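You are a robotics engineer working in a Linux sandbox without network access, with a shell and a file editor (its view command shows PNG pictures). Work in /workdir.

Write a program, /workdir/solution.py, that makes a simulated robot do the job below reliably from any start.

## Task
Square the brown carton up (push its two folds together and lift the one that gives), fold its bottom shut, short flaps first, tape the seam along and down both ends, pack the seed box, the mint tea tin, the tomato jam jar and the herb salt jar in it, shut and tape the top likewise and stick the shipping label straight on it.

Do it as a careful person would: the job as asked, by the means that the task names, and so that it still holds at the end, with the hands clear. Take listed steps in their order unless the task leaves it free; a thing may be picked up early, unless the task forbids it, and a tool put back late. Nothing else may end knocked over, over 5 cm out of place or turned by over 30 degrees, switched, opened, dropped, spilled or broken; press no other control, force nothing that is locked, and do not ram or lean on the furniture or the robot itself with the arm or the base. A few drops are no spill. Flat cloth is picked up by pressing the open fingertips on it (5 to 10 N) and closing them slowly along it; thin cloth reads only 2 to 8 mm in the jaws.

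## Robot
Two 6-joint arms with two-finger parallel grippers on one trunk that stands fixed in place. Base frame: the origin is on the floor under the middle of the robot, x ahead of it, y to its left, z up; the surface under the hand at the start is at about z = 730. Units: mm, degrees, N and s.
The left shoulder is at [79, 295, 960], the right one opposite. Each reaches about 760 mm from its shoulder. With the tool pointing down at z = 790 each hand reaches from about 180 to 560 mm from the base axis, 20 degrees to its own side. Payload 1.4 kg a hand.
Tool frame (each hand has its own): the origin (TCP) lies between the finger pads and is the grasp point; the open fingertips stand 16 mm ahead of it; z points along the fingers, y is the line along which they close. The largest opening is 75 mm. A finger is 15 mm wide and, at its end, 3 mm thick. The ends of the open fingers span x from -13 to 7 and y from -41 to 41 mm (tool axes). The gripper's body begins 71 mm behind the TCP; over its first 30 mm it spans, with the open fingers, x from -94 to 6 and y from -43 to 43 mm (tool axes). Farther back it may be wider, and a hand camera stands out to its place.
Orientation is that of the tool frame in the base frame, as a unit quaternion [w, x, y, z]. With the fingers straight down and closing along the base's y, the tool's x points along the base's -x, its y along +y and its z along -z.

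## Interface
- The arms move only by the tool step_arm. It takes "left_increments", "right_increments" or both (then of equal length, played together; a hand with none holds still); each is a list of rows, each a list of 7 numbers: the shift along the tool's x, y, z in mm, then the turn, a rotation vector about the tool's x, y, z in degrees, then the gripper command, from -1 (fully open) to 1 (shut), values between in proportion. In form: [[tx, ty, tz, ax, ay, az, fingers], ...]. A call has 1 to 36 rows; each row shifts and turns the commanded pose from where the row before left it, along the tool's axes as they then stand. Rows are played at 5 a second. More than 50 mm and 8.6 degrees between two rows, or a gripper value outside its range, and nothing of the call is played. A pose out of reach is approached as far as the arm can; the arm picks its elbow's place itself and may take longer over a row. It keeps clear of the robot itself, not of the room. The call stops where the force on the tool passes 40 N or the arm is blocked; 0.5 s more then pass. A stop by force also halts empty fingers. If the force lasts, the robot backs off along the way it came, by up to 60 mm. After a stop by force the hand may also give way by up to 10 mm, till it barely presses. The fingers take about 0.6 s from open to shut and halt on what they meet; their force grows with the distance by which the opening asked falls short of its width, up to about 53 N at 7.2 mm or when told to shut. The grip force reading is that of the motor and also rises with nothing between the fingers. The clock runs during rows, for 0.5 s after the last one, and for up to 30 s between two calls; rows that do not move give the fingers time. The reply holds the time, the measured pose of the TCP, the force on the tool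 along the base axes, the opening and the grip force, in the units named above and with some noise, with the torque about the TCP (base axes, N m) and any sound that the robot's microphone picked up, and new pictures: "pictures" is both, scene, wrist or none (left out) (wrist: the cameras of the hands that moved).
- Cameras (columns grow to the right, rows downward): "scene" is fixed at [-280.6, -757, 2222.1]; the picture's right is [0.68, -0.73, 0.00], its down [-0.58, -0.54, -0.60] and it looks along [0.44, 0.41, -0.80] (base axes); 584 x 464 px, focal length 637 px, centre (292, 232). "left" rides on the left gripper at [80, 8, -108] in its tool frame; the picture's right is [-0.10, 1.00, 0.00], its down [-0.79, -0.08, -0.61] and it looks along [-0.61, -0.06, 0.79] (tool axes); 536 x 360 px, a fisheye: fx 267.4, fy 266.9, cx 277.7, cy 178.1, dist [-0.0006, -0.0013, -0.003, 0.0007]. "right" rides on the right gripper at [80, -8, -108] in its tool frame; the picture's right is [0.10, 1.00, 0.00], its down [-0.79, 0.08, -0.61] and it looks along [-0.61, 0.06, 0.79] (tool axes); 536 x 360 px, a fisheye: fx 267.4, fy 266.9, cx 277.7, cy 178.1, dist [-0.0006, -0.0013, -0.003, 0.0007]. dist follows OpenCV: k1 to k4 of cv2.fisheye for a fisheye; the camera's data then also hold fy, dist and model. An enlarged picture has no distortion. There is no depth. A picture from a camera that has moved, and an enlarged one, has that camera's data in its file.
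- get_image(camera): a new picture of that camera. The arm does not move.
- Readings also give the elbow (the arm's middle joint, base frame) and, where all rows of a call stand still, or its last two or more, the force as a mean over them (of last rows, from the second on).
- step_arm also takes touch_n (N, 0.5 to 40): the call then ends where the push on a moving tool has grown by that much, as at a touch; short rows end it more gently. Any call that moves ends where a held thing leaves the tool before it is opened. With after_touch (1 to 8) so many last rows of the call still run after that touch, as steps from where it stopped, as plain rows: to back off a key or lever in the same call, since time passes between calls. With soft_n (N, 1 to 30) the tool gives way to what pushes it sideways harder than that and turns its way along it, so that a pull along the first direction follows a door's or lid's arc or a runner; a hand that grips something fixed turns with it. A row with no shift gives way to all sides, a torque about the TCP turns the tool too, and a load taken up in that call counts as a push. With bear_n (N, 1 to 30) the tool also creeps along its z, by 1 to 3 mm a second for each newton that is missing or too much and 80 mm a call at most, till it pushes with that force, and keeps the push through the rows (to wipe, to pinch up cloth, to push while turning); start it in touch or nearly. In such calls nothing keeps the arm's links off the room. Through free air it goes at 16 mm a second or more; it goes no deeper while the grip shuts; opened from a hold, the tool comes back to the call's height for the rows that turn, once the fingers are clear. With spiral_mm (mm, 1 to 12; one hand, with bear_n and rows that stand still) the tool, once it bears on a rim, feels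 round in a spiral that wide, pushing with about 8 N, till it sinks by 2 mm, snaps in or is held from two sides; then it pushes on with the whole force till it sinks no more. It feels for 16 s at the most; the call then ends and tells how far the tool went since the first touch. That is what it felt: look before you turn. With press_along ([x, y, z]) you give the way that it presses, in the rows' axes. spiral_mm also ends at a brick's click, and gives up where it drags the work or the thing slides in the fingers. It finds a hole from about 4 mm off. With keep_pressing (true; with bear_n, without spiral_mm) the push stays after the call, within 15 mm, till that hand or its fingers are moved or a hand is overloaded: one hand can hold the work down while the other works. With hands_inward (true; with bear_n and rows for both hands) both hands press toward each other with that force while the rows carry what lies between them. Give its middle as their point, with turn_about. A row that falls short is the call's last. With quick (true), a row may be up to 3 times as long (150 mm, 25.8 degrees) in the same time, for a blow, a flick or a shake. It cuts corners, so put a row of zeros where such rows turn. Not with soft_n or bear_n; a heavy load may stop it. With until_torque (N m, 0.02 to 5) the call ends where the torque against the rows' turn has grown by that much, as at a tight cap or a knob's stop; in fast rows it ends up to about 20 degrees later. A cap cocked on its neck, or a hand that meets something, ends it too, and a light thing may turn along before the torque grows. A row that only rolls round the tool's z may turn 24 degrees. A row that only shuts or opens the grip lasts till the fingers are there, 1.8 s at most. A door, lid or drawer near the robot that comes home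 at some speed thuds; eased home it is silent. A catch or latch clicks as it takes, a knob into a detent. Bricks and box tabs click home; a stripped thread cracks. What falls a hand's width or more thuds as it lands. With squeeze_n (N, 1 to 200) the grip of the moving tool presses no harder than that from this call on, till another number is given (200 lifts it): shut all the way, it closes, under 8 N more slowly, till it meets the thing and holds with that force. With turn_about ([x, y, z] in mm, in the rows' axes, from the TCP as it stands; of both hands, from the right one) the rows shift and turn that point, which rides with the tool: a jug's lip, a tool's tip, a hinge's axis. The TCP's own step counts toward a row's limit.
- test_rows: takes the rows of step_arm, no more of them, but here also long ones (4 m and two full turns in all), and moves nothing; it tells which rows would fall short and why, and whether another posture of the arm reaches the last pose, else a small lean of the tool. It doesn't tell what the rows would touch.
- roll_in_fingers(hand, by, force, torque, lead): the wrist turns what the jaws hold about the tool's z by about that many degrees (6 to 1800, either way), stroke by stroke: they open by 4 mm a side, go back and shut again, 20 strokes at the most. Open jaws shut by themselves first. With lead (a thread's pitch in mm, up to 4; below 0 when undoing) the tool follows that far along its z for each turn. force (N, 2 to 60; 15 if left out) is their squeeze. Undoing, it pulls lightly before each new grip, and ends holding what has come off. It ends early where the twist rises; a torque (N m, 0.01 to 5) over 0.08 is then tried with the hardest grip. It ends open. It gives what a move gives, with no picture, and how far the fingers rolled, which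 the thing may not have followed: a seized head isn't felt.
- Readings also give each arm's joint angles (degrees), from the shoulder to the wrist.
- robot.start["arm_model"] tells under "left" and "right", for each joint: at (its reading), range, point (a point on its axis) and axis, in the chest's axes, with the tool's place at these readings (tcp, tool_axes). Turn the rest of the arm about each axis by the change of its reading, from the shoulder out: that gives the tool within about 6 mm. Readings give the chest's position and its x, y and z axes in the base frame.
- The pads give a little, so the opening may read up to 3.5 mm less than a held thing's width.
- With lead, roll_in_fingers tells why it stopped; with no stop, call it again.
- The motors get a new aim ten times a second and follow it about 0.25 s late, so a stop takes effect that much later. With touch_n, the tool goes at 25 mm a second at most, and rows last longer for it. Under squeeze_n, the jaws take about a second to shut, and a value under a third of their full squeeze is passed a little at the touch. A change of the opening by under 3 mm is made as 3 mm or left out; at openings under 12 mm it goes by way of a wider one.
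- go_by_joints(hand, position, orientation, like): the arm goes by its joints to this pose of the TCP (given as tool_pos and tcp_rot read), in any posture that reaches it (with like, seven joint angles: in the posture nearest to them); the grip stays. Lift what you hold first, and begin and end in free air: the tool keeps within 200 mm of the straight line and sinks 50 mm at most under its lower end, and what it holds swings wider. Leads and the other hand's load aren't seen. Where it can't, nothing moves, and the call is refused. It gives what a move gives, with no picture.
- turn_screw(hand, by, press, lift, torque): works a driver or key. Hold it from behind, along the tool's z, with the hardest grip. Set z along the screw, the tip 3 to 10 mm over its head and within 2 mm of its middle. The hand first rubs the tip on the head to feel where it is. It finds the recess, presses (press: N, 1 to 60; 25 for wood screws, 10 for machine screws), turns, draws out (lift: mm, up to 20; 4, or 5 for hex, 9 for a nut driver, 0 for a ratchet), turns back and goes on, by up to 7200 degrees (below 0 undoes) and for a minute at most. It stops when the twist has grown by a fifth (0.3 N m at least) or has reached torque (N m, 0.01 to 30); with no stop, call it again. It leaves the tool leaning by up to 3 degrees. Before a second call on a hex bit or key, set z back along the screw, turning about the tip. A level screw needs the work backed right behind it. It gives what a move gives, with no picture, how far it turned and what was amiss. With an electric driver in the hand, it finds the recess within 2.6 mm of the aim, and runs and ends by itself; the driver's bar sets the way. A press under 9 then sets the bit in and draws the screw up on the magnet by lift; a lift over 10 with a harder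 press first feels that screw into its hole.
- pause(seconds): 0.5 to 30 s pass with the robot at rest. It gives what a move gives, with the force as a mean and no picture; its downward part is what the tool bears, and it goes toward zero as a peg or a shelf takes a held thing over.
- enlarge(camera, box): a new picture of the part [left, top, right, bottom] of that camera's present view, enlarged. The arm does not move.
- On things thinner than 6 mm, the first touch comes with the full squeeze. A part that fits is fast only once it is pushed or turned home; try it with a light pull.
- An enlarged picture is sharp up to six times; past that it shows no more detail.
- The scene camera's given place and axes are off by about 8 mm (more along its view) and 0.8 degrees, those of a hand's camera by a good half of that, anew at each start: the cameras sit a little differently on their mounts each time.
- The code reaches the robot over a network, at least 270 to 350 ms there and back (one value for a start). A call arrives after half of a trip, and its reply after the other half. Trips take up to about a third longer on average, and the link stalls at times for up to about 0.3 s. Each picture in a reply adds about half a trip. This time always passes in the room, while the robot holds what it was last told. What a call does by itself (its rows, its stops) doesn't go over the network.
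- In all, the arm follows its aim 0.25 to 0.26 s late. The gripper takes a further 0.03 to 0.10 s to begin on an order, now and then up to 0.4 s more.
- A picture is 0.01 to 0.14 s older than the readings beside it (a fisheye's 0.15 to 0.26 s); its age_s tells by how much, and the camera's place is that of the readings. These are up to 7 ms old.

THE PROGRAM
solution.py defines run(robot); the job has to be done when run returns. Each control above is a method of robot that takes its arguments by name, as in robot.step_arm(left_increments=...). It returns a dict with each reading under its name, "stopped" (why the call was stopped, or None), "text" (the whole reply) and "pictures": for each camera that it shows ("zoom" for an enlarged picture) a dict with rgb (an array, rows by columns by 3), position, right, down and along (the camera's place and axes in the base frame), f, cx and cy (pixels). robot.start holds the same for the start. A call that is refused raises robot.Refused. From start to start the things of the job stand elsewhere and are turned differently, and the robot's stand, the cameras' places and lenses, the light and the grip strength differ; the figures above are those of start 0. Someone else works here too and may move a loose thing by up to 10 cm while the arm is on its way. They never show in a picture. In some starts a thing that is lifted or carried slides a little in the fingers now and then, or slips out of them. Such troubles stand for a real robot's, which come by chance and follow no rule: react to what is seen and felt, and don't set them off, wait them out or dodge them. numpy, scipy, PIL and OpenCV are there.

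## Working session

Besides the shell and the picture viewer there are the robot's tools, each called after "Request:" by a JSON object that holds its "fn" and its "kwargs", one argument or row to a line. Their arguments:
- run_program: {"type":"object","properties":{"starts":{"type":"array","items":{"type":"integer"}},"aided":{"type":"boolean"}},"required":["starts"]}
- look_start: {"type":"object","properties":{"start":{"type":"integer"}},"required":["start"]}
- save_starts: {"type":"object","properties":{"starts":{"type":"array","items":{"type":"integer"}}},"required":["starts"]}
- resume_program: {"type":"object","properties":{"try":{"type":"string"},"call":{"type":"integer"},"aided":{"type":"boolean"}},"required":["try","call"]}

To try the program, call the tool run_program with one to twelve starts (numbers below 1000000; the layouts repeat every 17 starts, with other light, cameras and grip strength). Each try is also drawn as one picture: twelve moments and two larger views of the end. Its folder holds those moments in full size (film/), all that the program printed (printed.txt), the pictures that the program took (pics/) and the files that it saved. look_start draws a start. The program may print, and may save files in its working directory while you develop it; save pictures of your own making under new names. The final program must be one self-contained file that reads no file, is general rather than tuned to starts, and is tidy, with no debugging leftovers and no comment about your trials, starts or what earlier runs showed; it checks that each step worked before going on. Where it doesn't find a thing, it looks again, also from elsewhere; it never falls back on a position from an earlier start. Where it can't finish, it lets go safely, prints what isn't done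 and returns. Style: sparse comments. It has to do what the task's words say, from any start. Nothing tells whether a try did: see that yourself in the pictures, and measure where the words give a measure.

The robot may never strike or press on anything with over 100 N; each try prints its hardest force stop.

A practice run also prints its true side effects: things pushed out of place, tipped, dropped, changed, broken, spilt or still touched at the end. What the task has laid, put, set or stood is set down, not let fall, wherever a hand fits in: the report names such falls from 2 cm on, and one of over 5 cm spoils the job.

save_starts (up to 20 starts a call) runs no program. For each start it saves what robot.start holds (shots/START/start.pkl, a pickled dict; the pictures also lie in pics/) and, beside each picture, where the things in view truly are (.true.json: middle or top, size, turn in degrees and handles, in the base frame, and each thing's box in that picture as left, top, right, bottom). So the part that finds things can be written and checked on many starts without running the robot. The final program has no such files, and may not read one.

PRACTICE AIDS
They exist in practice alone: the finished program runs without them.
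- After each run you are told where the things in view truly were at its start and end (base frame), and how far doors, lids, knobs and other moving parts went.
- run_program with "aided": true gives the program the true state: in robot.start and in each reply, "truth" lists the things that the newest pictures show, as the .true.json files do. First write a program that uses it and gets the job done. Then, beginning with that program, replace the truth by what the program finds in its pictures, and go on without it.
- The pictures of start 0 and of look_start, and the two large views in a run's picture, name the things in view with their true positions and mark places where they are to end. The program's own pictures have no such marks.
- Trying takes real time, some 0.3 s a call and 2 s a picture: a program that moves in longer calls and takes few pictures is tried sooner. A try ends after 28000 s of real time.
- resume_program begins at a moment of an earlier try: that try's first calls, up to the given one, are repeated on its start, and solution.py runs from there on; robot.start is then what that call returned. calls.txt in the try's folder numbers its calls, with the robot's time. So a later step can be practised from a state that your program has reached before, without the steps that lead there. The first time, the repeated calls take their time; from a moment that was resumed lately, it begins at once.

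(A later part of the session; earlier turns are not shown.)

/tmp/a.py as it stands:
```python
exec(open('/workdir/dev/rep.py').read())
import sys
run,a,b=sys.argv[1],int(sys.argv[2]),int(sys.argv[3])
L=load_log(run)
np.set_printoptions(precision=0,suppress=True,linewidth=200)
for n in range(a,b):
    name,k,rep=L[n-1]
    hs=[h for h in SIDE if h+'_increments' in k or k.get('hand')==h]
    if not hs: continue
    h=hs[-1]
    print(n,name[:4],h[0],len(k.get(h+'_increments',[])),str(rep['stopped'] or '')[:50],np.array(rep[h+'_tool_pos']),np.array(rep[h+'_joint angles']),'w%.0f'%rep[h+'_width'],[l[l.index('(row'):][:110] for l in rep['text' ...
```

View /workdir/runs/073_start74/film.png

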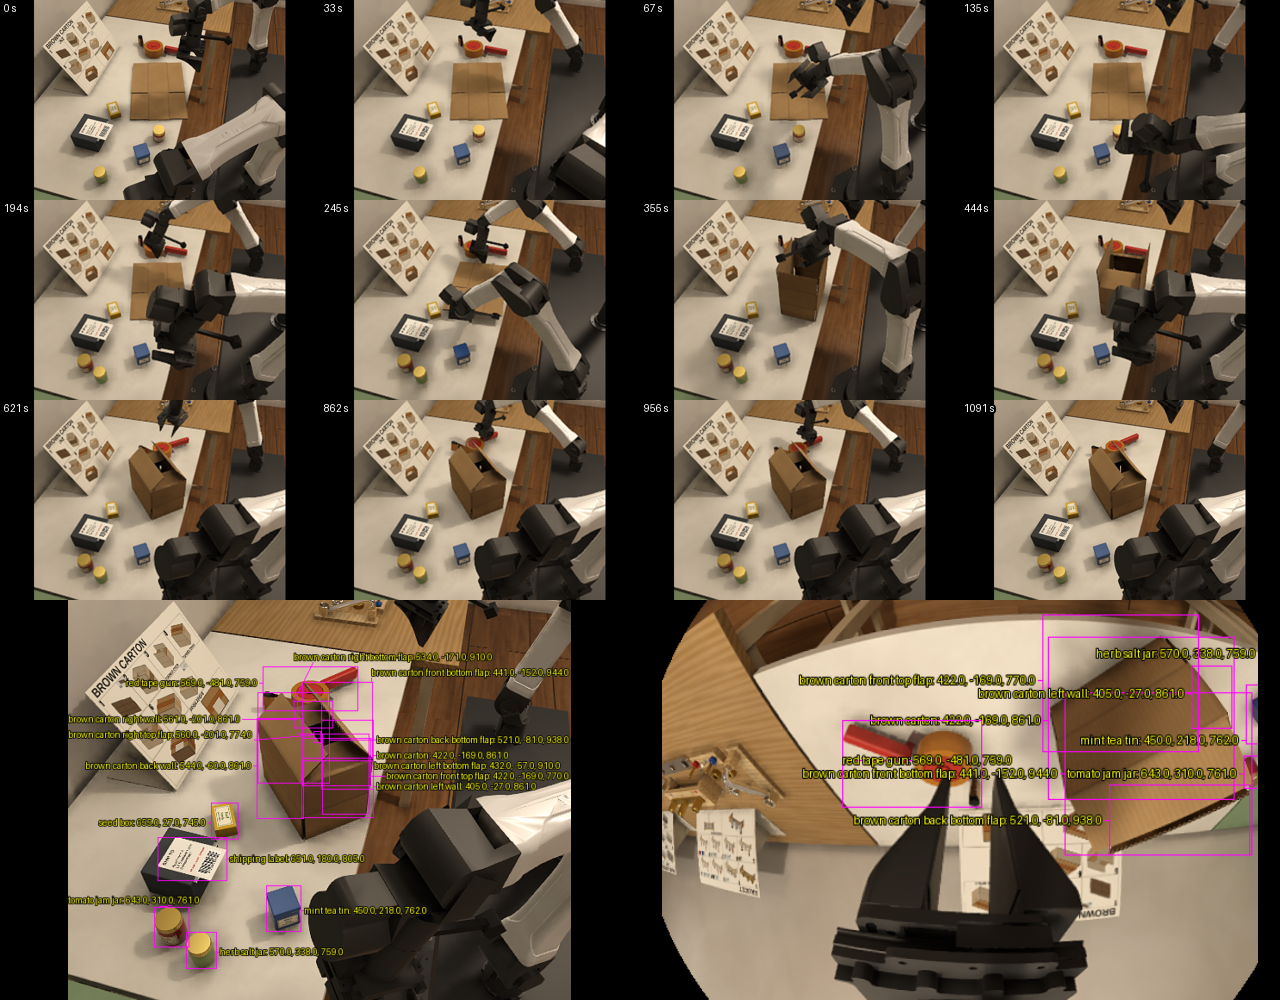

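```bash
cd /workdir && sed -n 1,175p src/j_tape.py; python3 /tmp/a.py 073_start74 182 191 | cut -c1-260
```

```text
# ---------------------------------------------------------------- tape

GUN_WEIGHT, GUN_CENTRE, HANDLE = 4.5, vec(10, 0, 29), vec(0, 22, 34)
SHIFTING_GRIPS = [pose((-70, -17, 27), pointing(turn, tilt)) for turn, tilts in ((0, (0, 12, 24, 34)), (180, (0, 12, 24))) for tilt in tilts]
Pick = namedtuple('Pick', 'ease grip lean rest', defaults=[None] * 3)


def leaning(grip, lean):
    """A grip that leans across the handle to reach farther; as the jaws shut, they roll the gun into line."""
    return pose(grip[:3, 3] + abs(lean) / 5 * Z, rot(X, lean) @ grip[:3, :3])


def backed(T, by):
    return T @ pose(-by * Z)


class Taping(Building):
    def gun_frame(self):
        return frame(*self.known['gun'].place) @ self.known['gun'].parts[0].T

    def gun_ease(self, T, floor=-np.inf):
        way = Reach('right', lambda *_: [T, shifted(T, 50 * Z), backed(T, 80)], opening=50)
        return self.ease(way, None, self.obstacles('gun') + [UNDER], floor)[0]

    def gun_picks(self, grips):
        """How well the hand gets at the gun as it lies with each grip, leaning no more than it must."""
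        G, picks = self.gun_frame(), []
        for grip in grips:
            leans = [lean for lean in (0, 12, -12, 22, -22) if clearance(balls_at(leaning(grip, lean), hand_balls(50)), GUN[1:]) > 0]
            picks += sorted((Pick(min(self.gun_ease(G @ leaning(grip, lean)), 3.5 - abs(lean) / 14 if lean else AMPLE), grip, lean) for lean in leans),
                            key=lambda pick: pick.ease)[-1:]
        return picks

    def best_move(self, picks, rest, floor=-np.inf):
        moves = [p._replace(ease=min(p.ease, self.gun_ease(rest @ p.grip, floor)), rest=rest) for p in picks if p.ease > floor]
        return max(moves, key=lambda move: move.ease, default=Pick(-np.inf))

    def take_gun(self, grip, lean, rest):
        """Grip the gun, to be set down later at rest; False if it is not where it was taken to be."""
        G = self.gun_frame()
        self.travel('right', backed(G @ leaning(grip, lean), 85), 60 - abs(lean) / 4, hold=2)
        self.find_again('gun', self.glance(corners_of(self.things['gun']), ['right']), 'right')
        if max(np.divide(gap(G, self.gun_frame()), (20, 10))) > 1:
            return False
        T = self.gun_frame() @ leaning(grip, lean)
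        self.move(right=[backed(T, 40), T], mm=15, hold=2)
        self.jaws('right', 45, 35, 27, 20, 10, 0, squeeze_n=200)
        del self.things['gun']
        self.grip, self.gun_rest = grip, rest
        self.check_handle()
        self.right.load, self.right.carried = [(GUN_WEIGHT * Z, apply(inv(grip), GUN_CENTRE))], balls_at(inv(grip), GUN_BALLS)
        return True

    def check_handle(self):
        self.check_grip('right', abs(self.grip[:3, 1]) @ HANDLE)

    def lay_gun(self):
        T, flat = self.gun_rest @ self.grip, self.gun_rest[2, 2] > 0.99
        self.move(right=shifted(T, 12 * Z), mm=15, hold=1)
        self.move(right=T, mm=5, hold=1)
        self.right.release()
        self.check_handle()
        self.move(right=T, hold=1)
        self.jaws('right', 55 if flat else 70)
        if flat:
            self.note('gun', Seen(GUN, planar(self.gun_rest), 1))
        self.move(right=backed(T, 85), mm=18 if flat else 8)

    def return_gun(self):
        if len(self.right.carried):
            self.travel('right', shifted(self.gun_rest @ self.grip, 50 * Z), speed=0.7)
            self.lay_gun()

    def look_for_gun(self):
        place = apply(self.right.now() @ inv(self.grip), GUN_CENTRE)
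        self.things['gun'] = placed([cylinder(160, (0, 110), None)], frame(*place[:2], 0))
        self.jaws('right', 60, hold=1)
        self.rise('right', by=max(TABLE + 170 - self.tip('right')[2], 20))
        spots = around(place, 150, 50) + 20 * Z
        views = self.look('right', spots, 3, (300, 420)) + [self.overview(spots)]
        seen = self.search('gun', views, around(place, 224, 14), True)
        if seen.score > 0.42:
            self.note('gun', seen)
        else:
            self.seek('gun', views, True)

    def rolling_move(self):
        """A move that sets a fallen gun down so far rolled that it tips a quarter turn towards its proper side."""
        parts, down, best = self.obstacles('gun'), np.round(-self.gun_frame()[2, :3]), Pick(-np.inf)
        P = resting(GUN, rot(X, -102) @ rot(Z, -21) if down[2] else rot(X, -42 * down[1]))[0].T
        picks = self.gun_picks([pose((-60, -17, 28), axes(down, s * X) @ rot(Y, t)) for t in (0, 15, -15, 30, -30) for s in (1, -1)])
        for place in grid(self.gun_home[0] + np.arange(-80, 81, 40), self.gun_home[1] + np.arange(-40, 81, 40), range(0, 360, 20)):
            balls = balls_at(frame(*place) @ P, GUN_BALLS)
            room = min(clearance(balls, parts) - 45, balls[:, 0].min() - self.edge - 25) / 3
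            if room > best.ease:
                move = self.best_move(picks, frame(*place) @ P, best.ease)
                best = max(best, move._replace(ease=min(move.ease, room)), key=lambda b: b.ease)
        return best

    def drag_gun(self):
        G = self.gun_frame()
        return self.drag('gun', self.things['gun'][1], balls_at(G, GUN_BALLS), 10 if abs(G[2, 2]) > 0.9 else 7)

    def shift_gun(self, *places):
        """Lay the gun at the first of the places that one grip allows; failing that, make it easier to get at."""
        G, picks = self.gun_frame(), self.gun_picks(SHIFTING_GRIPS)
        moves = [self.best_move(picks, frame(*place)) for place in places]
        move = max(moves, key=lambda m: min(m.ease, -1))
        if move.ease < -1 and G[2, 2] < 0.9:
            move = max(move, self.rolling_move(), key=lambda m: m.ease)
        if move.ease < -1 and self.drag_gun():
            return
        if move.ease < -8:
            raise Trouble('the tape gun is out of reach')
        if self.take_gun(*move[1:]):
            if move.lean or G[2, 2] < 0.9 or max(np.divide(gap(G, move.rest), (180, 100))) > 1:
                self.rise('right', by=50, mm=10)
                self.return_gun()
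            else:
                self.rise('right', by=15, mm=8)
                self.lay_gun()

    def ready_place(self):
        """Where the gun has to lie to be taken with the camera towards its roller, as taping needs."""
        (shape, here, _), parts, best = self.known['gun'], self.obstacles('gun'), (-np.inf, None)
        places = [planar(shifted(frame(*self.gun_home) @ frame(-20, 0, yaw - self.gun_home[2], 0) @ pose(20 * X), (dx, dy, 0)))
                  for dx, dy, yaw in grid(range(-150, 91, 30), range(-60, 121, 30), range(0, 81, 8))]
        near = here if distance(here, self.gun_home) < 250 else self.gun_home
        for place in [here] * (shape is GUN) + sorted(places, key=lambda p: distance(p, near)):
            cost, F = (distance(place, near) / 80 + 3) * (place is not here), frame(*place)
            least = min(AMPLE, clearance(balls_at(F, GUN_BALLS), parts) / 3, (place[0] - self.edge - 75) / 3, (place[1] - self.gun_home[1] + 45) / 3)
            for grips in ([GUN_GRIP], SHIFTING_GRIPS[:4])[:1 + (place is not here)]:
                if least - cost > best[0]:
                    least = min(least, max(self.gun_ease(F @ grip, best[0] + cost) for grip in grips))
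            best = max(best, (least - cost, place), key=lambda b: b[0])
        return best[1]

    def with_gun(self, action):
        """Repeat the action until it reports success; before each round the gun is set down, or found if it fell."""
        for _ in range(18):
            if len(self.right.carried):
                self.attempt(self.return_gun)
            elif 'gun' not in self.things:
                self.attempt(self.look_for_gun)
            elif self.attempt(action):
                return
        raise Trouble('the tape gun could not be handled')

    def ready_gun(self):
        place = self.ready_place()
        return place is self.known['gun'].place or self.shift_gun(place, self.gun_home)

    def fetch_gun(self):
        if self.ready_gun() and self.take_gun(GUN_GRIP, 0, self.gun_frame()):
            self.move(right=shifted(self.right.now(), 50 * Z), mm=12)
            self.travel('right', roller_at(self.crease_frame(), -185, -35, 115), hold=3, speed=0.7)
            self.check_handle()
            return True

    def gun_back_home(self):
        if max(np.divide(gap(self.gun_frame(), frame(*self.gun_home)), (20, 10))) < 1:
            return True
        self.shift_gun(self.gun_home, self.ready_place())
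        if 'gun' in self.things:
            self.find_again('gun', self.glance(corners_of(self.things['gun']), ['right']), 'right')

    def tape_sounds(self):
        """Since the last call: a rip for each piece of tape that was laid, a snap where the strip ended."""
        sounds, self.heard = [s for s in self.heard if s in ('rip', 'snap')], []
        return sounds

    def lay_tape(self):
        """One strip, up the right end, along the seam and down the left end; tells for each if the tape was heard to run there."""
        C = self.crease_frame()
        tilt, way = self.option(BRIDGING, C), self.option(PINNING, C)
184 step r 9  [ 458. -359.  945.] [-10.  19.   0.  90.  64. 101. 110.] w60 []
186 step r 36  [ 487. -533.  999.] [ -28.   11.    0.  101.   28.   77. -106.] w60 []
188 step r 29  [ 490. -532.  989.] [ -29.   12.    0.  102.   28.   74. -117.] w60 ['(row 3: joint 6 at its end (1 is at the shoulder); short by 8.0 mm and 6.0 degrees)']
189 go_b r 0 stopped (right hand): the force on the tool passed [ 492. -498.  787.] [-31.  52.   0.  75.  47.  87.  72.] w60 []
190 go_b r 0  [ 492. -498.  787.] [-31.  52.   0.  75.  47.  87.  71.] w60 []
```

```bash
cd /workdir && sed -n 1,290p src/b_arm.py; python3 /tmp/a.py 073_start78 8 13 | cut -c1-300
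```

```text
# ---------------------------------------------------------------- arms

SIDE = {'left': 1.0, 'right': -1.0}
OTHER = {'left': 'right', 'right': 'left'}
Q_LOW, Q_HIGH = vec(-148, -88, 2, -88, 2, -118), vec(173, 118, 175, 88, 178, 118)
JOINT_STIFFNESS = vec(250, 400, 250, 20, 15, 9)  # N m per radian
FRICTION = vec(0.1, 0.22, 0.2, 0.5, 0.55, 0.55)  # degrees by which the joints stay behind
SAG = vec(0, 2.1, 0, 3.9, 13, 0)  # degrees that the readings miss, per metre of the hand's lever
TIP = vec(0, 0, 16)
BODY = [block((-200, 172), (-440, 440), (600, 892)), block((-105, -25), (-40, 40), (865, 1800))]

# A tool pose, and the force that the tool is to exert at one of its points.
Aim = namedtuple('Aim', 'T force at', defaults=((0, 0, 0), (0, 0, 0)))


def touch(F, place, R, point=TIP, force=(0, 0, 0)):
    """Bring a point of the tool to a place; place, tool axes and force are given in the frame F."""
    return Aim(F @ pose(vec(*place) - R @ point, R), F[:3, :3] @ force, point)


def beads(a, b, radius):
    n = int(np.linalg.norm(np.subtract(b, a)) / radius) + 2
    return np.c_[np.linspace(a, b, n), np.full(n, radius)]


def balls_at(T, balls):
    return np.c_[apply(T, balls[:, :3]), balls[:, 3]]


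EMPTY = np.zeros((0, 4))
FINGER = np.array([(3, 12, 4), (-4, 12, 4), (1, 2, 6), (-10, 0, 5), (-1, -12, 8), (-18, -12, 7), (-3, -30, 11),
                   (-22, -28, 10), (-38, -30, 8), (-6, -52, 13), (-30, -50, 13), (-55, -50, 12), (-84, -58, 11)], float)
PALM = np.vstack([beads((-8, y, -77), (-80, y, -77), 16) for y in (-29, 0, 29)]
                 + [beads((-44, 0, -100), (-44, 0, -166), 31), beads((-10, 0, -137), (70, 0, -128), 9), [(87, 0, -120, 19)]])
WRIST = np.vstack([beads((-74, 0, 0), (-30, 0, 10), 40), beads((0, 0, 0), (0, 0, 68), 32), [(18 * cos(a), 18 * sin(a), 87, 15) for a in range(0, 360, 60)]])


def hand_balls(opening):
    x, z, r = FINGER.T
    return np.vstack([np.c_[x, s * (opening / 2 + 0.8 * r), z, r] for s in (1, -1)] + [PALM])


class Arm:
    def __init__(self, name):
        self.name, s = name, SIDE[name]
        self.base = pose((60, 300 * s, 919))
        self.points = np.array([(60, 0, 919), (80, 0, 960), (80, 0, 1224), (325, 0, 1284), (399, 0, 1284), (434, 0, 1284)]) + 300 * s * Y
        self.joint_axes = [-s * Z, Y, Y, Y, s * Z, -s * X]
        self.tool = pose((565.3, 300 * s, 1240), axes(X, -Z))
        self.mount, self.cmd, self.read = pose(), None, None
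        self.set_errors(np.zeros(18))
        self.opening, self.last_stop, self.slack, self.adrift = 75.0, np.zeros(6), np.zeros(6), False
        self.release()

    def release(self):
        self.load, self.carried = [], EMPTY

    def set_errors(self, e):
        """How the true arm differs from its readings: at the base, in the joints and at the camera."""
        self.errors = np.array(e)
        self.base_error = self.base @ pose(e[:3], spin(e[3:6] - Y)) @ inv(self.base)
        self.joint_error = self.errors[6:12]
        self.camera = shifted(self.mount, e[12:15]) @ pose(R=spin(e[15:18]))

    def chain(self, q):
        R, p, joints = np.eye(3), np.zeros(3), []
        for point, axis, angle in zip(self.points, self.joint_axes, q - vec(0, 0, 90, 0, 90, 0)):
            pivot = R @ point + p
            joints.append((pivot, R @ axis))
            R = R @ rot(axis, angle)
            p = pivot - R @ point
        return pose(p, R) @ self.tool, joints

    def solve(self, T):
        """Joint angles for a pose as read, and how many degrees they keep from the limits."""
        s, x, z = SIDE[self.name], T[:3, 0], T[:3, 2]
        w = T[:3, 3] - 166.3 * z - 44 * x - vec(60, 300 * s, 960)
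        azimuth = np.arctan2(w[1], w[0])
        out, across = vec(np.cos(azimuth), np.sin(azimuth), 0), vec(-np.sin(azimuth), np.cos(azimuth), 0)
        pitch = np.arctan2(-z[2], z @ out)
        pitch += 2 * np.pi * (pitch < -0.75 * np.pi)
        ahead, under = out * np.cos(pitch) - Z * np.sin(pitch), -out * np.sin(pitch) - Z * np.cos(pitch)
        yaw = np.arcsin(np.clip(z @ across, -1, 1))
        roll = np.arctan2(-under @ T[:3, 1], under @ x)
        r, h = (w - 74 * ahead) @ out - 20, (w - 74 * ahead)[2]
        reach = np.hypot(r, h)
        bend = np.arccos(np.clip((reach ** 2 - 264 ** 2 - 252.24 ** 2) / (2 * 264 * 252.24), -1, 1))
        shoulder = np.arctan2(r, h) - np.arctan2(252.24 * np.sin(bend), 264 + 252.24 * np.cos(bend))
        q = np.degrees([-s * azimuth, shoulder, bend, pitch - shoulder - bend, s * yaw, -s * roll]) + vec(0, 0, 13.76, 76.24, 90, 0)
        return q, min((q - Q_LOW).min(), (Q_HIGH - q).min(), (516 - reach) / 2)

    def torques(self, q, loads):
        T, joints = self.chain(q)
        pivots, directions = map(np.array, zip(*joints))
        return sum((np.cross(apply(T, at) - pivots, f) * directions).sum(1) for f, at in loads) / 1000

    def sag(self, q):
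        return SAG * self.torques(q, [(-Z, (-44, 0, -110))])

    def true(self, q, sag=None):
        return self.base_error @ self.chain(q + self.joint_error + (self.sag(q) if sag is None else sag))[0]

    def now(self):
        return self.true(self.solve(self.read)[0])

    def joints_for(self, aim):
        """Joint angles to command so that the soft joints end at the aim, and their margin."""
        aim = aim if isinstance(aim, Aim) else Aim(aim)
        q, margin = self.solve(inv(self.base_error) @ aim.T)
        loads = [(f, at) for f, at in self.load + [aim[1:]] if any(f)]
        q = q - self.joint_error - self.sag(q) + (np.degrees(self.torques(q, loads) / JOINT_STIFFNESS) if loads else 0)
        return q, min(margin + 2, (q - Q_LOW).min(), (Q_HIGH - q).min()) if q[2] > 30 else min(margin, 2)

    def lead(self, q):
        """By how much to aim beyond the next stop q, to make up for friction."""
        self.slack, self.last_stop = np.clip(self.slack + q - self.last_stop, -FRICTION, FRICTION), q
        return self.slack

    def command(self, aim):
        unloaded = self.joints_for(aim.T if isinstance(aim, Aim) else aim)[0]
        return self.chain(self.joints_for(aim)[0] + self.lead(unloaded))[0]

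    def balls(self, q, opening=None, carried=None):
        """Spheres (x, y, z, radius) that fill the arm, the hand and what it carries."""
        T, joints = self.true(q), self.chain(q + self.joint_error)[1]
        p = [pivot for pivot, _ in joints]
        knee = p[3] - 215 * rot(joints[2][1], 13.76) @ unit(p[3] - p[2])
        hand = np.vstack([hand_balls(self.opening if opening is None else opening), self.carried if carried is None else carried])
        wrist = pose(p[4], axes(SIDE[self.name] * joints[4][1], p[4] - p[3]))
        links = np.vstack([beads(p[1] + 0.3 * (p[2] - p[1]), p[2], 40), *(beads(p[2] + s * joints[2][1], knee + s * joints[2][1], 45) for s in (-22, 22)),
                           beads(knee, p[3], 38), balls_at(wrist, WRIST)])
        return np.vstack([balls_at(self.base_error, links), balls_at(T, hand)])

    def balls_now(self):
        return self.balls(self.solve(self.read)[0])


def clearance(balls, parts):
    return min([(p.distance(balls[:, :3]) - balls[:, 3]).min(initial=999) for p in parts], default=999)


def spacing(a, b):
    d2 = (a[:, :3] ** 2).sum(1)[:, None] + (b[:, :3] ** 2).sum(1) - 2 * a[:, :3] @ b[:, :3].T
    return (np.sqrt(d2.clip(0)) - a[:, 3:] - b[:, 3]).min()


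class Motion:
    """Moves the arms in true coordinates and keeps track of what stands on the table."""

    def __init__(self, robot):
        self.robot, self.heard, self.things = robot, [], {}
        self.arms = {h: Arm(h) for h in SIDE}
        self.left, self.right = self.arms.values()
        self.take(robot.start)
        for arm in self.arms.values():
            arm.cmd = arm.read

    def take(self, reply):
        self.reply = reply
        for h, arm in self.arms.items():
            w, *v = reply[h + '_tcp_rot']
            arm.read = pose(reply[h + '_tool_pos'], rot(unit(v), 2 * np.degrees(np.arctan2(np.linalg.norm(v), w))))
        for line in reply['text'].splitlines():
            if line.startswith('heard:'):
                self.heard += [sound.strip() for sound in line[6:].split(',')]

    def width(self, hand):
        return self.reply[hand + '_width']

    def force(self, hand):
        return vec(*self.reply.get(hand + '_mean force', self.reply[hand + '_force']))

    def play(self, paths, openings=None, insist=True, **options):
        """Play commanded poses, one a row; where one is out of reach, either stay there or go on by the joints."""
        count = max(map(len, paths.values()))
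        for first in range(0, count, 36):
            rows = {h: [] for h in paths}
            for h, i in itertools.product(paths, range(first, min(first + 36, count))):
                arm, T = self.arms[h], paths[h][min(i, len(paths[h]) - 1)]
                if openings and h in openings:
                    arm.opening = openings[h][min(i, len(openings[h]) - 1)]
                mm, deg = gap(arm.cmd, T)
                T = blend(arm.cmd, T, min(1, 49 / max(mm, 1), 8.5 / max(deg, 1)))
                step, arm.cmd = inv(arm.cmd) @ T, T
                rows[h].append([*step[:3, 3].tolist(), *rotvec(step[:3, :3]).tolist(), float(1 - arm.opening / 37.5)])
            self.take(self.robot.step_arm(**{h + '_increments': r for h, r in rows.items()}, **options))
            stopped = self.reply['stopped']
            if stopped or 'hand out of reach' in self.reply['text'] and not (insist and all([self.anchor(h) for h in paths])):
                self.hold_still(SIDE if stopped else paths)
                if stopped:
                    raise (Slipped if 'left the tool' in stopped else Trouble)(stopped)
                return

    def hold_still(self, hands):
        for arm in map(self.arms.get, hands):
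            arm.cmd = arm.chain(arm.joints_for(arm.now())[0])[0] if arm.load else arm.read
        for h in hands:
            self.anchor(h)

    def anchor(self, hand):
        """Rows are steps from the commanded pose, which a stop or a row that falls short leaves in doubt: set it anew."""
        arm = self.arms[hand]
        arm.adrift = True
        with suppress(self.robot.Refused):
            self.take(self.robot.go_by_joints(hand=hand, position=arm.cmd[:3, 3].tolist(), orientation=quaternion(arm.cmd[:3, :3]).tolist(),
                                              like=self.reply[hand + '_joint angles']))
            arm.adrift = bool(self.reply['stopped'])
        return not arm.adrift

    def tip(self, hand, point=TIP):
        return apply(self.arms[hand].now(), point)

    def move(self, mm=25, deg=6, hold=0, openings=None, **goals):
        """Go through the aims on straight lines, both hands in step."""
        if not goals:
            return
        goals = {h: g if isinstance(g, list) else [g] for h, g in goals.items()}
        paths, now = {h: [] for h in goals}, {h: self.arms[h].cmd for h in goals}
        for k in range(max(map(len, goals.values()))):
            to = {h: self.arms[h].command(g[min(k, len(g) - 1)]) for h, g in goals.items()}
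            n = int(np.ceil(max(max(np.divide(gap(now[h], to[h]), (mm, deg))) for h in goals) + 0.01))
            for h in goals:
                paths[h] += [blend(now[h], to[h], (i + 1) / n) for i in range(n)]
            now = to
        self.play({h: p + p[-1:] * hold for h, p in paths.items()}, openings)

    def jaws(self, hand, *openings, hold=3, **options):
        self.play({hand: [self.arms[hand].cmd] * (len(openings) + hold)}, {hand: openings}, **options)

    def rest(self, seconds):
        self.take(self.robot.pause(seconds=seconds))

    def rise(self, *hands, by=60, mm=20):
        self.move(mm=mm, **{h: shifted(self.arms[h].now(), by * Z) for h in hands})

    def obstacles(self, *but):
        return [p for name, parts in self.things.items() if name not in but for p in parts]

    def room(self, hand, q, parts, other=None, opening=None):
        """The least distance of an arm at these angles from the table, the robot and the parts."""
        balls = self.arms[hand].balls(q, opening)
        least = min((balls[:, 2] - balls[:, 3]).min() - TABLE, clearance(balls, parts + BODY))
        return least if other is None else min(least, spacing(balls, other))

    def route(self, hand, goal, speed):
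        """Poses, one a row, that lead to the aim in joint space, over or round whatever is in the way."""
        arm, parts, other = self.arms[hand], self.obstacles(), self.arms[OTHER[hand]].balls_now()
        start, end = arm.solve(arm.cmd)[0], arm.joints_for(goal)[0]
        room = lambda q: self.room(hand, q, parts, other)
        need = min(25, room(start) - 3, room(end) - 3)

        def between(a, b, step):
            return list(np.linspace(a, b, int(abs(b - a).max() / step) + 2)[1:])

        def raised(q, up, back):
            T = shifted(arm.true(q), up * Z + back * unit((arm.base[:3, 3] - arm.true(q)[:3, 3]) * (1, 1, 0)))
            return np.clip(arm.joints_for(T)[0], Q_LOW + (3, 3, 26, 5, 3, 3), Q_HIGH - 4)

        def routes():
            yield []
            for up, back in ((50, 0), (100, 20), (170, 60), (60, 100), (240, 120)):
                a, b = raised(start, up, back), raised(end, up, back)
                yield from ([raised((start + end) / 2, up, back)], [a], [b], [a, b])
            for turn, up in itertools.product((start[0], end[0], 0, -25), (0, 100)):
                home = vec(turn, -15, 90, 70, 90, (start[5] + end[5]) / 2)
                yield [raised(start, up, 0), home, raised(end, up, 0)]

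        best = -np.inf, None
        for via in routes():
            stops, least = [start, *via, end], np.inf
            for q in (q for a, b in zip(stops, stops[1:]) for q in between(a, b, 4)):
                least = min(least, room(q))
                if least < best[0]:
                    break
            best = max(best, (least, stops), key=lambda r: r[0])
            if least >= need:
                break
        if best[0] < min(need, 0) - 10 or spacing(arm.balls(end), other) < -12:
            raise Trouble(f'the {hand} arm has no free way')
        stops = [start] + [q + arm.lead(q) for q in best[1][1:]]
        dense = [arm.chain(q)[0] for a, b in zip(stops, stops[1:]) for q in between(a, b, 0.5)]
        length = np.cumsum([max(np.divide(gap(A, B), (40 * speed, 7.5 * speed))) for A, B in zip([arm.cmd] + dense, dense)])
        t = np.linspace(0, 1, int(length[-1] * 1.2) + 3)[1:]
        rows = np.searchsorted(length, length[-1] * (t - 0.35 * sin(360 * t) / np.pi / 2)).clip(max=len(dense) - 1)
        return [dense[i] for i in rows[:-1]] + dense[-1:]

    def travel(self, hand, goal, opening=None, hold=0, speed=1.0):
        arm = self.arms[hand]
        arm.opening = arm.opening if opening is None else opening
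        for insist in (False, False, True):
8 step r 14  [ 246. -268.  919.] [ 46.  22.   0. 122.  80. 142.  46.] w75 []
10 step r 13 stopped in row 6 (right hand): the force on the to [ 235. -284.  932.] [ 45.  -2.   0. 133.  67. 137.  17.] w75 []
11 go_b l 0  [ 289.  350. 1044.] [-12. -12.   0. 100.  75.  90.  -1.] w75 []
12 go_b r 0  [ 234. -284.  932.] [ 45.  -2.   0. 133.  67. 137.  17.] w75 []
```

```bash
cd /workdir && W=150 sh dev/d.sh 073_start87 6 7 'zzzz' | awk '/herb/ {f=1} f' | grep -v 'park\|ANCHOR\|glance' | head -130; sed -n 204,310p src/h_items.py
```

```text
NOTE herb salt jar (512,180,18) 0.63 (0,0,10) None
  359 t1094 transfer:1454 L(509,180,759) f(2,-0,0) w66 
  360 t1097 transfer:1455 L(511,180,759) f(2,-0,1) w45 
  361 t1099 transfer:1464 L(515,179,837) f(-4,1,-2) w45 
  363 t1104 set_down:1485 L(412,45,779) f(-0,1,1) w45 
  364 t1106 set_down:1486 L(411,44,759) f(-1,1,2) w45 
  365 t1108 let_loose:1491 L(413,44,759) f(-3,2,1) w55 
  366 t1110 let_loose:1494 L(414,43,834) f(1,0,-2) w55 
TRANSFER True herb salt jar left ease5.5 0 (510,183,15) (413,44,9)
    fit (468,-165,10,90,20,0,-1,2) q0.90 n233 [0.6 0.9 0.3 0.8 5.5 1.6 0.7 1.5] 3
BOX (468,-165,10,90,20,0,-1,2) true 
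NOTE herb salt jar (414,46,38) 0.51 (0,0,10) None
  373 t1126 transfer:1454 L(412,46,760) f(-1,1,1) w66 
  374 t1129 transfer:1455 L(412,46,759) f(-3,1,1) w45 
  375 t1131 transfer:1464 L(413,45,832) f(0,0,-4) w45 
  377 t1136 set_down:1485 L(478,270,777) f(1,-0,0) w45 
  378 t1138 set_down:1486 L(477,269,758) f(-0,-0,-0) w45 
  379 t1140 let_loose:1491 L(477,268,757) f(-3,0,1) w55 
  380 t1142 let_loose:1494 L(477,268,834) f(1,0,-1) w55 
TRANSFER True herb salt jar left ease5.5 0 (413,44,0) (477,268,-4)
NOTE herb salt jar (480,270,6) 0.66 (0,0,10) None
  383 t1151 transfer:1454 L(480,270,760) f(-1,-0,1) w66 
  384 t1154 transfer:1455 L(478,271,757) f(2,-0,2) w45 
  385 t1156 transfer:1464 L(483,271,832) f(0,0,-3) w45 
  387 t1162 set_down:1485 L(413,45,779) f(0,1,-1) w45 
  388 t1164 set_down:1486 L(412,44,759) f(-0,0,-0) w45 
  389 t1166 let_loose:1491 L(410,45,758) f(1,-1,1) w55 
  390 t1168 let_loose:1494 L(413,44,832) f(2,0,-1) w55 
TRANSFER True herb salt jar left ease5.5 0 (477,268,0) (413,44,9)
    fit (468,-164,10,90,21,0,-1,1) q0.88 n231 [0.6 0.9 0.3 0.8 5.5 1.6 0.7 1.5] 3
BOX (468,-164,10,90,21,0,-1,1) true 
NOTE herb salt jar (415,45,38) 0.55 (0,0,10) None
  397 t1184 transfer:1454 L(416,46,759) f(-1,0,1) w66 
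  398 t1187 transfer:1455 L(416,46,757) f(-2,1,1) w45 
  399 t1189 transfer:1464 L(415,45,832) f(-0,0,-2) w45 
  401 t1195 set_down:1485 L(476,269,778) f(1,-0,-0) w45 
  402 t1197 set_down:1486 L(477,270,758) f(-0,-0,-0) w45 
  403 t1199 let_loose:1491 L(477,270,758) f(-0,-0,1) w55 
  404 t1201 let_loose:1494 L(478,268,834) f(0,0,-1) w55 
TRANSFER True herb salt jar left ease5.5 0 (413,44,0) (477,268,-4)
NOTE herb salt jar (477,270,14) 0.66 (0,0,10) None
  407 t1210 transfer:1454 L(477,271,758) f(-1,-0,1) w66 
  408 t1213 transfer:1455 L(477,271,758) f(1,-0,3) w45 
  409 t1215 transfer:1464 L(476,271,832) f(0,-1,-3) w45 
  411 t1220 set_down:1485 L(412,45,778) f(-0,-0,-1) w45 
  412 t1222 set_down:1486 L(412,45,759) f(0,-0,2) w45 
  413 t1224 let_loose:1491 L(411,44,759) f(-2,1,1) w55 
  414 t1226 let_loose:1494 L(414,44,832) f(1,-0,-0) w55 
TRANSFER True herb salt jar left ease5.5 0 (477,268,0) (413,44,9)
    fit (468,-164,10,90,23,0,-1,1) q0.87 n226 [0.6 0.9 0.3 0.8 5.5 1.6 0.7 1.5] 3
BOX (468,-164,10,90,23,0,-1,1) true 
NOTE herb salt jar (472,49,20) 0.57 (0,0,10) None
TRANSFER False herb salt jar left ease5.5 0 (413,44,0) (477,268,-4)
    fit (468,-164,10,90,25,0,-1,1) q0.88 n226 [0.6 0.9 0.3 0.8 5.5 1.6 0.7 1.5] 3
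BOX (468,-164,10,90,25,0,-1,1) true 
NOTE herb salt jar (492,49,-16) 0.74 (0,0,10) None
  431 t1272 transfer:1454 L(491,53,755) f(2,-1,0) w66 
  432 t1274 transfer:1455 L(496,51,756) f(3,-1,2) w45 
  433 t1276 transfer:1464 L(512,45,831) f(-2,1,-1) w45 
  435 t1282 set_down:1485 L(477,274,779) f(-0,-1,0) w45 
  436 t1284 set_down:1486 L(477,274,759) f(-0,-0,0) w45 
  437 t1286 let_loose:1491 L(477,274,759) f(1,-0,0) w55 
  438 t1288 let_loose:1494 L(477,274,834) f(0,0,-1) w55 
TRANSFER True herb salt jar left ease5.5 0 (472,49,30) (477,268,-4)
    fit (468,-164,10,90,28,0,-1,1) q0.87 n224 [0.6 0.9 0.3 0.8 5.4 1.6 0.7 1.5] 3
BOX (468,-164,10,90,28,0,-1,1) true 
NOTE herb salt jar (475,275,-71) 0.64 (0,0,10) None
  445 t1304 transfer:1454 L(473,281,760) f(-0,-0,1) w66 
  446 t1306 transfer:1455 L(473,279,759) f(2,-0,3) w45 
  447 t1308 transfer:1464 L(478,279,834) f(0,-0,-3) w45 
  449 t1312 set_down:1485 L(429,321,781) f(-1,1,-0) w45 
  450 t1314 set_down:1486 L(429,321,760) f(-0,-0,-0) w45 
  451 t1316 let_loose:1491 L(429,321,761) f(-1,0,1) w55 
  452 t1318 let_loose:1494 L(430,321,836) f(0,-0,-0) w55 
TRANSFER True herb salt jar left ease5.5 0 (477,268,0) (429,316,2)
    fit (468,-165,10,90,28,0,-1,1) q0.86 n221 [0.6 0.9 0.3 0.8 5.5 1.6 0.7 1.5] 3
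BOX (468,-165,10,90,28,0,-1,1) true 
NOTE herb salt jar (431,320,-91) 0.66 (0,0,10) None
  459 t1334 transfer:1454 L(427,326,760) f(-2,-1,1) w66 
  460 t1337 transfer:1455 L(428,326,760) f(1,-0,1) w45 
  461 t1339 transfer:1464 L(431,325,833) f(0,0,-3) w45 
  463 t1343 set_down:1485 L(477,274,779) f(-0,1,-0) w45 
  464 t1345 set_down:1486 L(476,274,760) f(-1,0,3) w45 
  465 t1347 let_loose:1491 L(476,274,759) f(-0,-0,1) w55 
  466 t1349 let_loose:1494 L(478,273,834) f(1,0,-1) w55 
TRANSFER True herb salt jar left ease5.5 0 (429,316,0) (477,268,-4)
    fit (468,-164,10,90,28,0,-1,1) q0.89 n229 [0.6 0.9 0.3 0.8 5.5 1.6 0.7 1.5] 3
BOX (468,-164,10,90,28,0,-1,1) true 
NOTE herb salt jar (480,272,-126) 0.67 (0,0,10) None
  473 t1365 transfer:1454 L(479,278,761) f(-0,-0,1) w66 
  474 t1368 transfer:1455 L(480,277,760) f(-1,-1,3) w45 
  475 t1370 transfer:1464 L(481,276,834) f(-0,-0,-2) w45 
  477 t1374 set_down:1485 L(429,320,780) f(-0,1,0) w45 
  478 t1376 set_down:1486 L(427,322,760) f(-0,-1,0) w45 
  479 t1378 let_loose:1491 L(427,321,760) f(-1,-0,1) w55 
  480 t1380 let_loose:1494 L(427,320,835) f(-0,0,-2) w55 
TRANSFER True herb salt jar left ease5.5 0 (477,268,0) (429,316,2)
    fit (468,-164,10,90,28,0,-1,1) q0.87 n223 [0.6 0.9 0.3 0.8 5.5 1.6 0.7 1.5] 3
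BOX (468,-164,10,90,28,0,-1,1) true 
NOTE herb salt jar (427,320,-97) 0.58 (0,0,10) None
  487 t1396 transfer:1454 L(424,324,760) f(-0,-0,1) w66 
  488 t1398 transfer:1455 L(425,324,760) f(-1,-0,1) w45 
  489 t1400 transfer:1464 L(426,324,833) f(1,0,-3) w45 
  491 t1405 set_down:1485 L(477,273,779) f(-0,-0,-0) w45 
  492 t1407 set_down:1486 L(476,274,760) f(0,0,4) w45 
  493 t1409 let_loose:1491 L(476,273,760) f(-1,0,1) w55 
  494 t1411 let_loose:1494 L(477,273,834) f(1,0,-1) w55 
TRANSFER True herb salt jar left ease5.5 0 (429,316,0) (477,268,-4)
    fit (468,-165,10,90,28,0,-1,1) q0.88 n225 [0.6 0.9 0.3 0.8 5.5 1.6 0.7 1.5] 3
BOX (468,-165,10,90,28,0,-1,1) true 
NOTE herb salt jar (478,273,-128) 0.66 (0,0,10) None
  501 t1428 transfer:1454 L(475,277,760) f(-1,0,1) w66 
  502 t1430 transfer:1455 L(477,277,760) f(0,-0,2) w45 
  503 t1432 transfer:1464 L(479,276,834) f(-0,1,-3) w45 
  505 t1437 set_down:1485 L(428,321,780) f(0,1,-0) w45 
  506 t1439 set_down:1486 L(428,321,761) f(-1,-0,-0) w45 
  507 t1441 let_loose:1491 L(428,321,761) f(-1,-0,1) w55 
  508 t1443 let_loose:1494 L(430,322,834) f(1,0,-2) w55 
TRANSFER True herb salt jar left ease5.5 0 (477,268,0) (429,316,2)
    fit (468,-165,10,90,27,1,-1,1) q0.89 n227 [0.6 0.9 0.3 0.8 5.5 1.6 0.7 1.5] 3
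BOX (468,-165,10,90,27,1,-1,1) true 
NOTE herb salt jar (428,320,-100) 0.62 (0,0,10) None
  515 t1459 transfer:1454 L(424,324,760) f(-1,-0,1) w66 
  516 t1462 transfer:1455 L(426,324,760) f(0,-0,2) w45 
  517 t1464 transfer:1464 L(427,323,835) f(-1,1,-4) w45 
  519 t1468 set_down:1485 L(475,273,780) f(0,0,-1) w45 
  520 t1470 set_down:1486 L(475,273,761) f(-1,0,0) w45 
  521 t1472 let_loose:1491 L(475,273,761) f(-1,-0,1) w55 
  522 t1474 let_loose:1494 L(478,270,836) f(1,1,-2) w55 
TRANSFER True herb salt jar left ease5.5 0 (429,316,0) (477,268,-4)
        spots = sorted(spots, key=lambda s: np.linalg.norm(s[:2] - (450, 270)))[:75:3]
        return self.with_pick(name, self.puts(name, 'left', [(*s[:2], bearing_of('left', s) + turn) for turn in (0, 50, -50) for s in spots], TABLE))

    def bring(self, name, choose):
        """Make the transfers that choose(number of rounds so far) plans, until it plans none or the item is packed."""
        wanted = 1
        awkward = lambda plan: plan.ease < -1 or plan.pick_ease < wanted
        for rounds in range(14):
            if self.known[name].score == 0:
                self.recover(name)
            plan = None if name in self.packed else choose(rounds)
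            if plan is None:
                return
            try:
                if awkward(plan):
                    plan = max(plan, self.aside(name), key=lambda p: p.ease)
                if awkward(plan) and self.draw_near(name):
                    wanted -= 0.5
                elif plan.ease < -8:
                    break
                elif self.transfer(name, plan) and plan.level > TABLE:
                    self.packed.add(name)
            except Trouble as trouble:
                print(f'{name}: {trouble}')
                wanted = np.clip(plan.ease + 1, wanted, 2)
        raise Trouble(f'the {name} could not be moved')

    def recover(self, name):
        """Find an item that fell."""
        place = self.known[name].place
        if self.top != ON_BOTTOM or np.linalg.norm(place[:2] - self.box[:2]) > 170 or not self.find_inside(name):
            self.seek(name, self.look('left' if place[1] > 0 else 'right', around(place, 120, 40) + 20 * Z, 2), True)

    def find_inside(self, name):
        spots = apply(frame(*self.box[:3], FLOOR), grid(range(-63, 64, 9), range(-99, 100, 9), [30]))
        others = [cylinder(44, (FLOOR, FLOOR + 70), None, self.known[n].place[:2]) for n in self.packed]
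        spots = spots[np.min([np.ones(len(spots))] + [part.distance(spots) for part in others], 0) > 0]
        colours = ' '.join(part.colour for part in ITEMS[name]).replace('gold', 'yellow')
        self.park('left')
        self.jaws('right', 75, hold=0)
        views = self.look('right', spots, 3, (280, 380), 0.05)
        hits = spots[np.any([in_sight(v, spots, self.things['carton'] + others) & (v.shows(colours, spots)[0] > 0.6) for v in views], 0)]
        if len(hits) < 10:
            return False
        self.note(name, Seen([cylinder(36, (0, 66), None)], vec(*np.median(hits, 0)[:2], 0), 1))
        self.packed.add(name)
        return True

    def clear_room(self):
        taken = self.work_room()

        def choose(_):
            here, gap_at = self.known[name].place, lambda s: min(spacing(np.array([(*s[:2], TABLE + 30, 0)]), taken), 58)
            better = [s for s in self.free_spots(name) if gap_at(s) > gap_at(here) + 8]
            if clearance(taken, self.things[name]) > 10 or not better:
                return None
            best = sorted(better, key=lambda s: np.linalg.norm(s[:2] - here[:2]) - 20 * gap_at(s))
            spots = [(*s[:2], bearing_of('left', s) + turn) for s in best[:40:2] for turn in (0, 50, -50)]
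            return self.with_pick(name, self.puts(name, 'left', spots, TABLE))

        for name in sorted(ITEMS, key=lambda n: -self.known[n].place[1]):
            with suppress(Trouble):
                self.bring(name, choose)

    def hand_over(self, name, packing):
        """The left hand's transfer to a spot from which the right hand can pack the item."""
        offset, beside, rated = grip_azimuths(self.known[name].parts, 0)[0], apply(frame(*self.box[:3]), BESIDE), []
        for s in sorted(self.free_spots(name), key=lambda s: np.linalg.norm(s - beside))[:150]:
            for azimuth in bearing_of('left', s) + vec(0, 45, -45):
                if sum(easy > 5 for easy, _ in rated) < 24:
                    rated.append((self.picks(name, 'right', (*s[:2], azimuth - offset), packing, 0)[0], (*s[:2], azimuth)))
        least = min(5, max(rated, default=[0])[0] - 1.5)
        return self.with_pick(name, self.puts(name, 'left', [spot for easy, spot in rated if easy > least][:24], TABLE))

    def make_way(self, name):
        """Set aside the item that stands closest to this one, or to the place where it changes hands."""
        places = self.known[name].place[:2], apply(frame(*self.box[:3]), BESIDE)[:2]
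        away = {n: np.linalg.norm(np.subtract(places, self.known[n].place[:2]), axis=1) - (105, 135) for n in set(ITEMS) - self.packed - {name}}
        for other in sorted((n for n in away if away[n].min() < 0), key=lambda n: away[n].min()):
            if self.aside(other).ease > 0:
                start = self.known[other].place[:2]
                with suppress(Trouble):
                    self.bring(other, lambda _: self.aside(other) if np.linalg.norm(self.known[other].place[:2] - start) < 50 else None)
                return True

    def slots(self, name):
        """Places in the carton for an item: its own ones or, if another item lies there, those with most room."""
        C, (xs, ys, leans) = frame(*self.box[:3]), SLOTS[name]
        others = [part for n in self.packed for part in self.things[n]]
        room = lambda s: clearance(np.array([(*s[:2], FLOOR + 15, 27)]), others)
        spots = [s for s in apply(C, grid(xs, ys)) if room(s) > 0] or sorted(apply(C, grid((-14, 8, 30), range(-70, 71, 14))), key=room)[-4:]
        return [(*s[:2], self.box[2] + side + turn, lean) for lean in leans for turn in (0, 8, -8) for side in (90, -90) for s in spots]

    def pack(self):
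        def plan(rounds):
            plans = self.puts(name, 'right', self.slots(name), FLOOR)
            direct = self.with_pick(name, plans)
            if direct.ease > min(plans[0].ease - 0.7, ENOUGH) - 0.6 * rounds:
                return direct
            passing = self.hand_over(name, plans[0])
            return passing if passing.ease > min(direct.ease, 1) else direct

        def choose(rounds):
            before, chosen = self.box, plan(rounds)
            if chosen.ease < -1 and self.make_way(name):
                chosen = plan(rounds)
            if chosen.level == FLOOR and distance(self.locate_standing(before), before) > 3:
```

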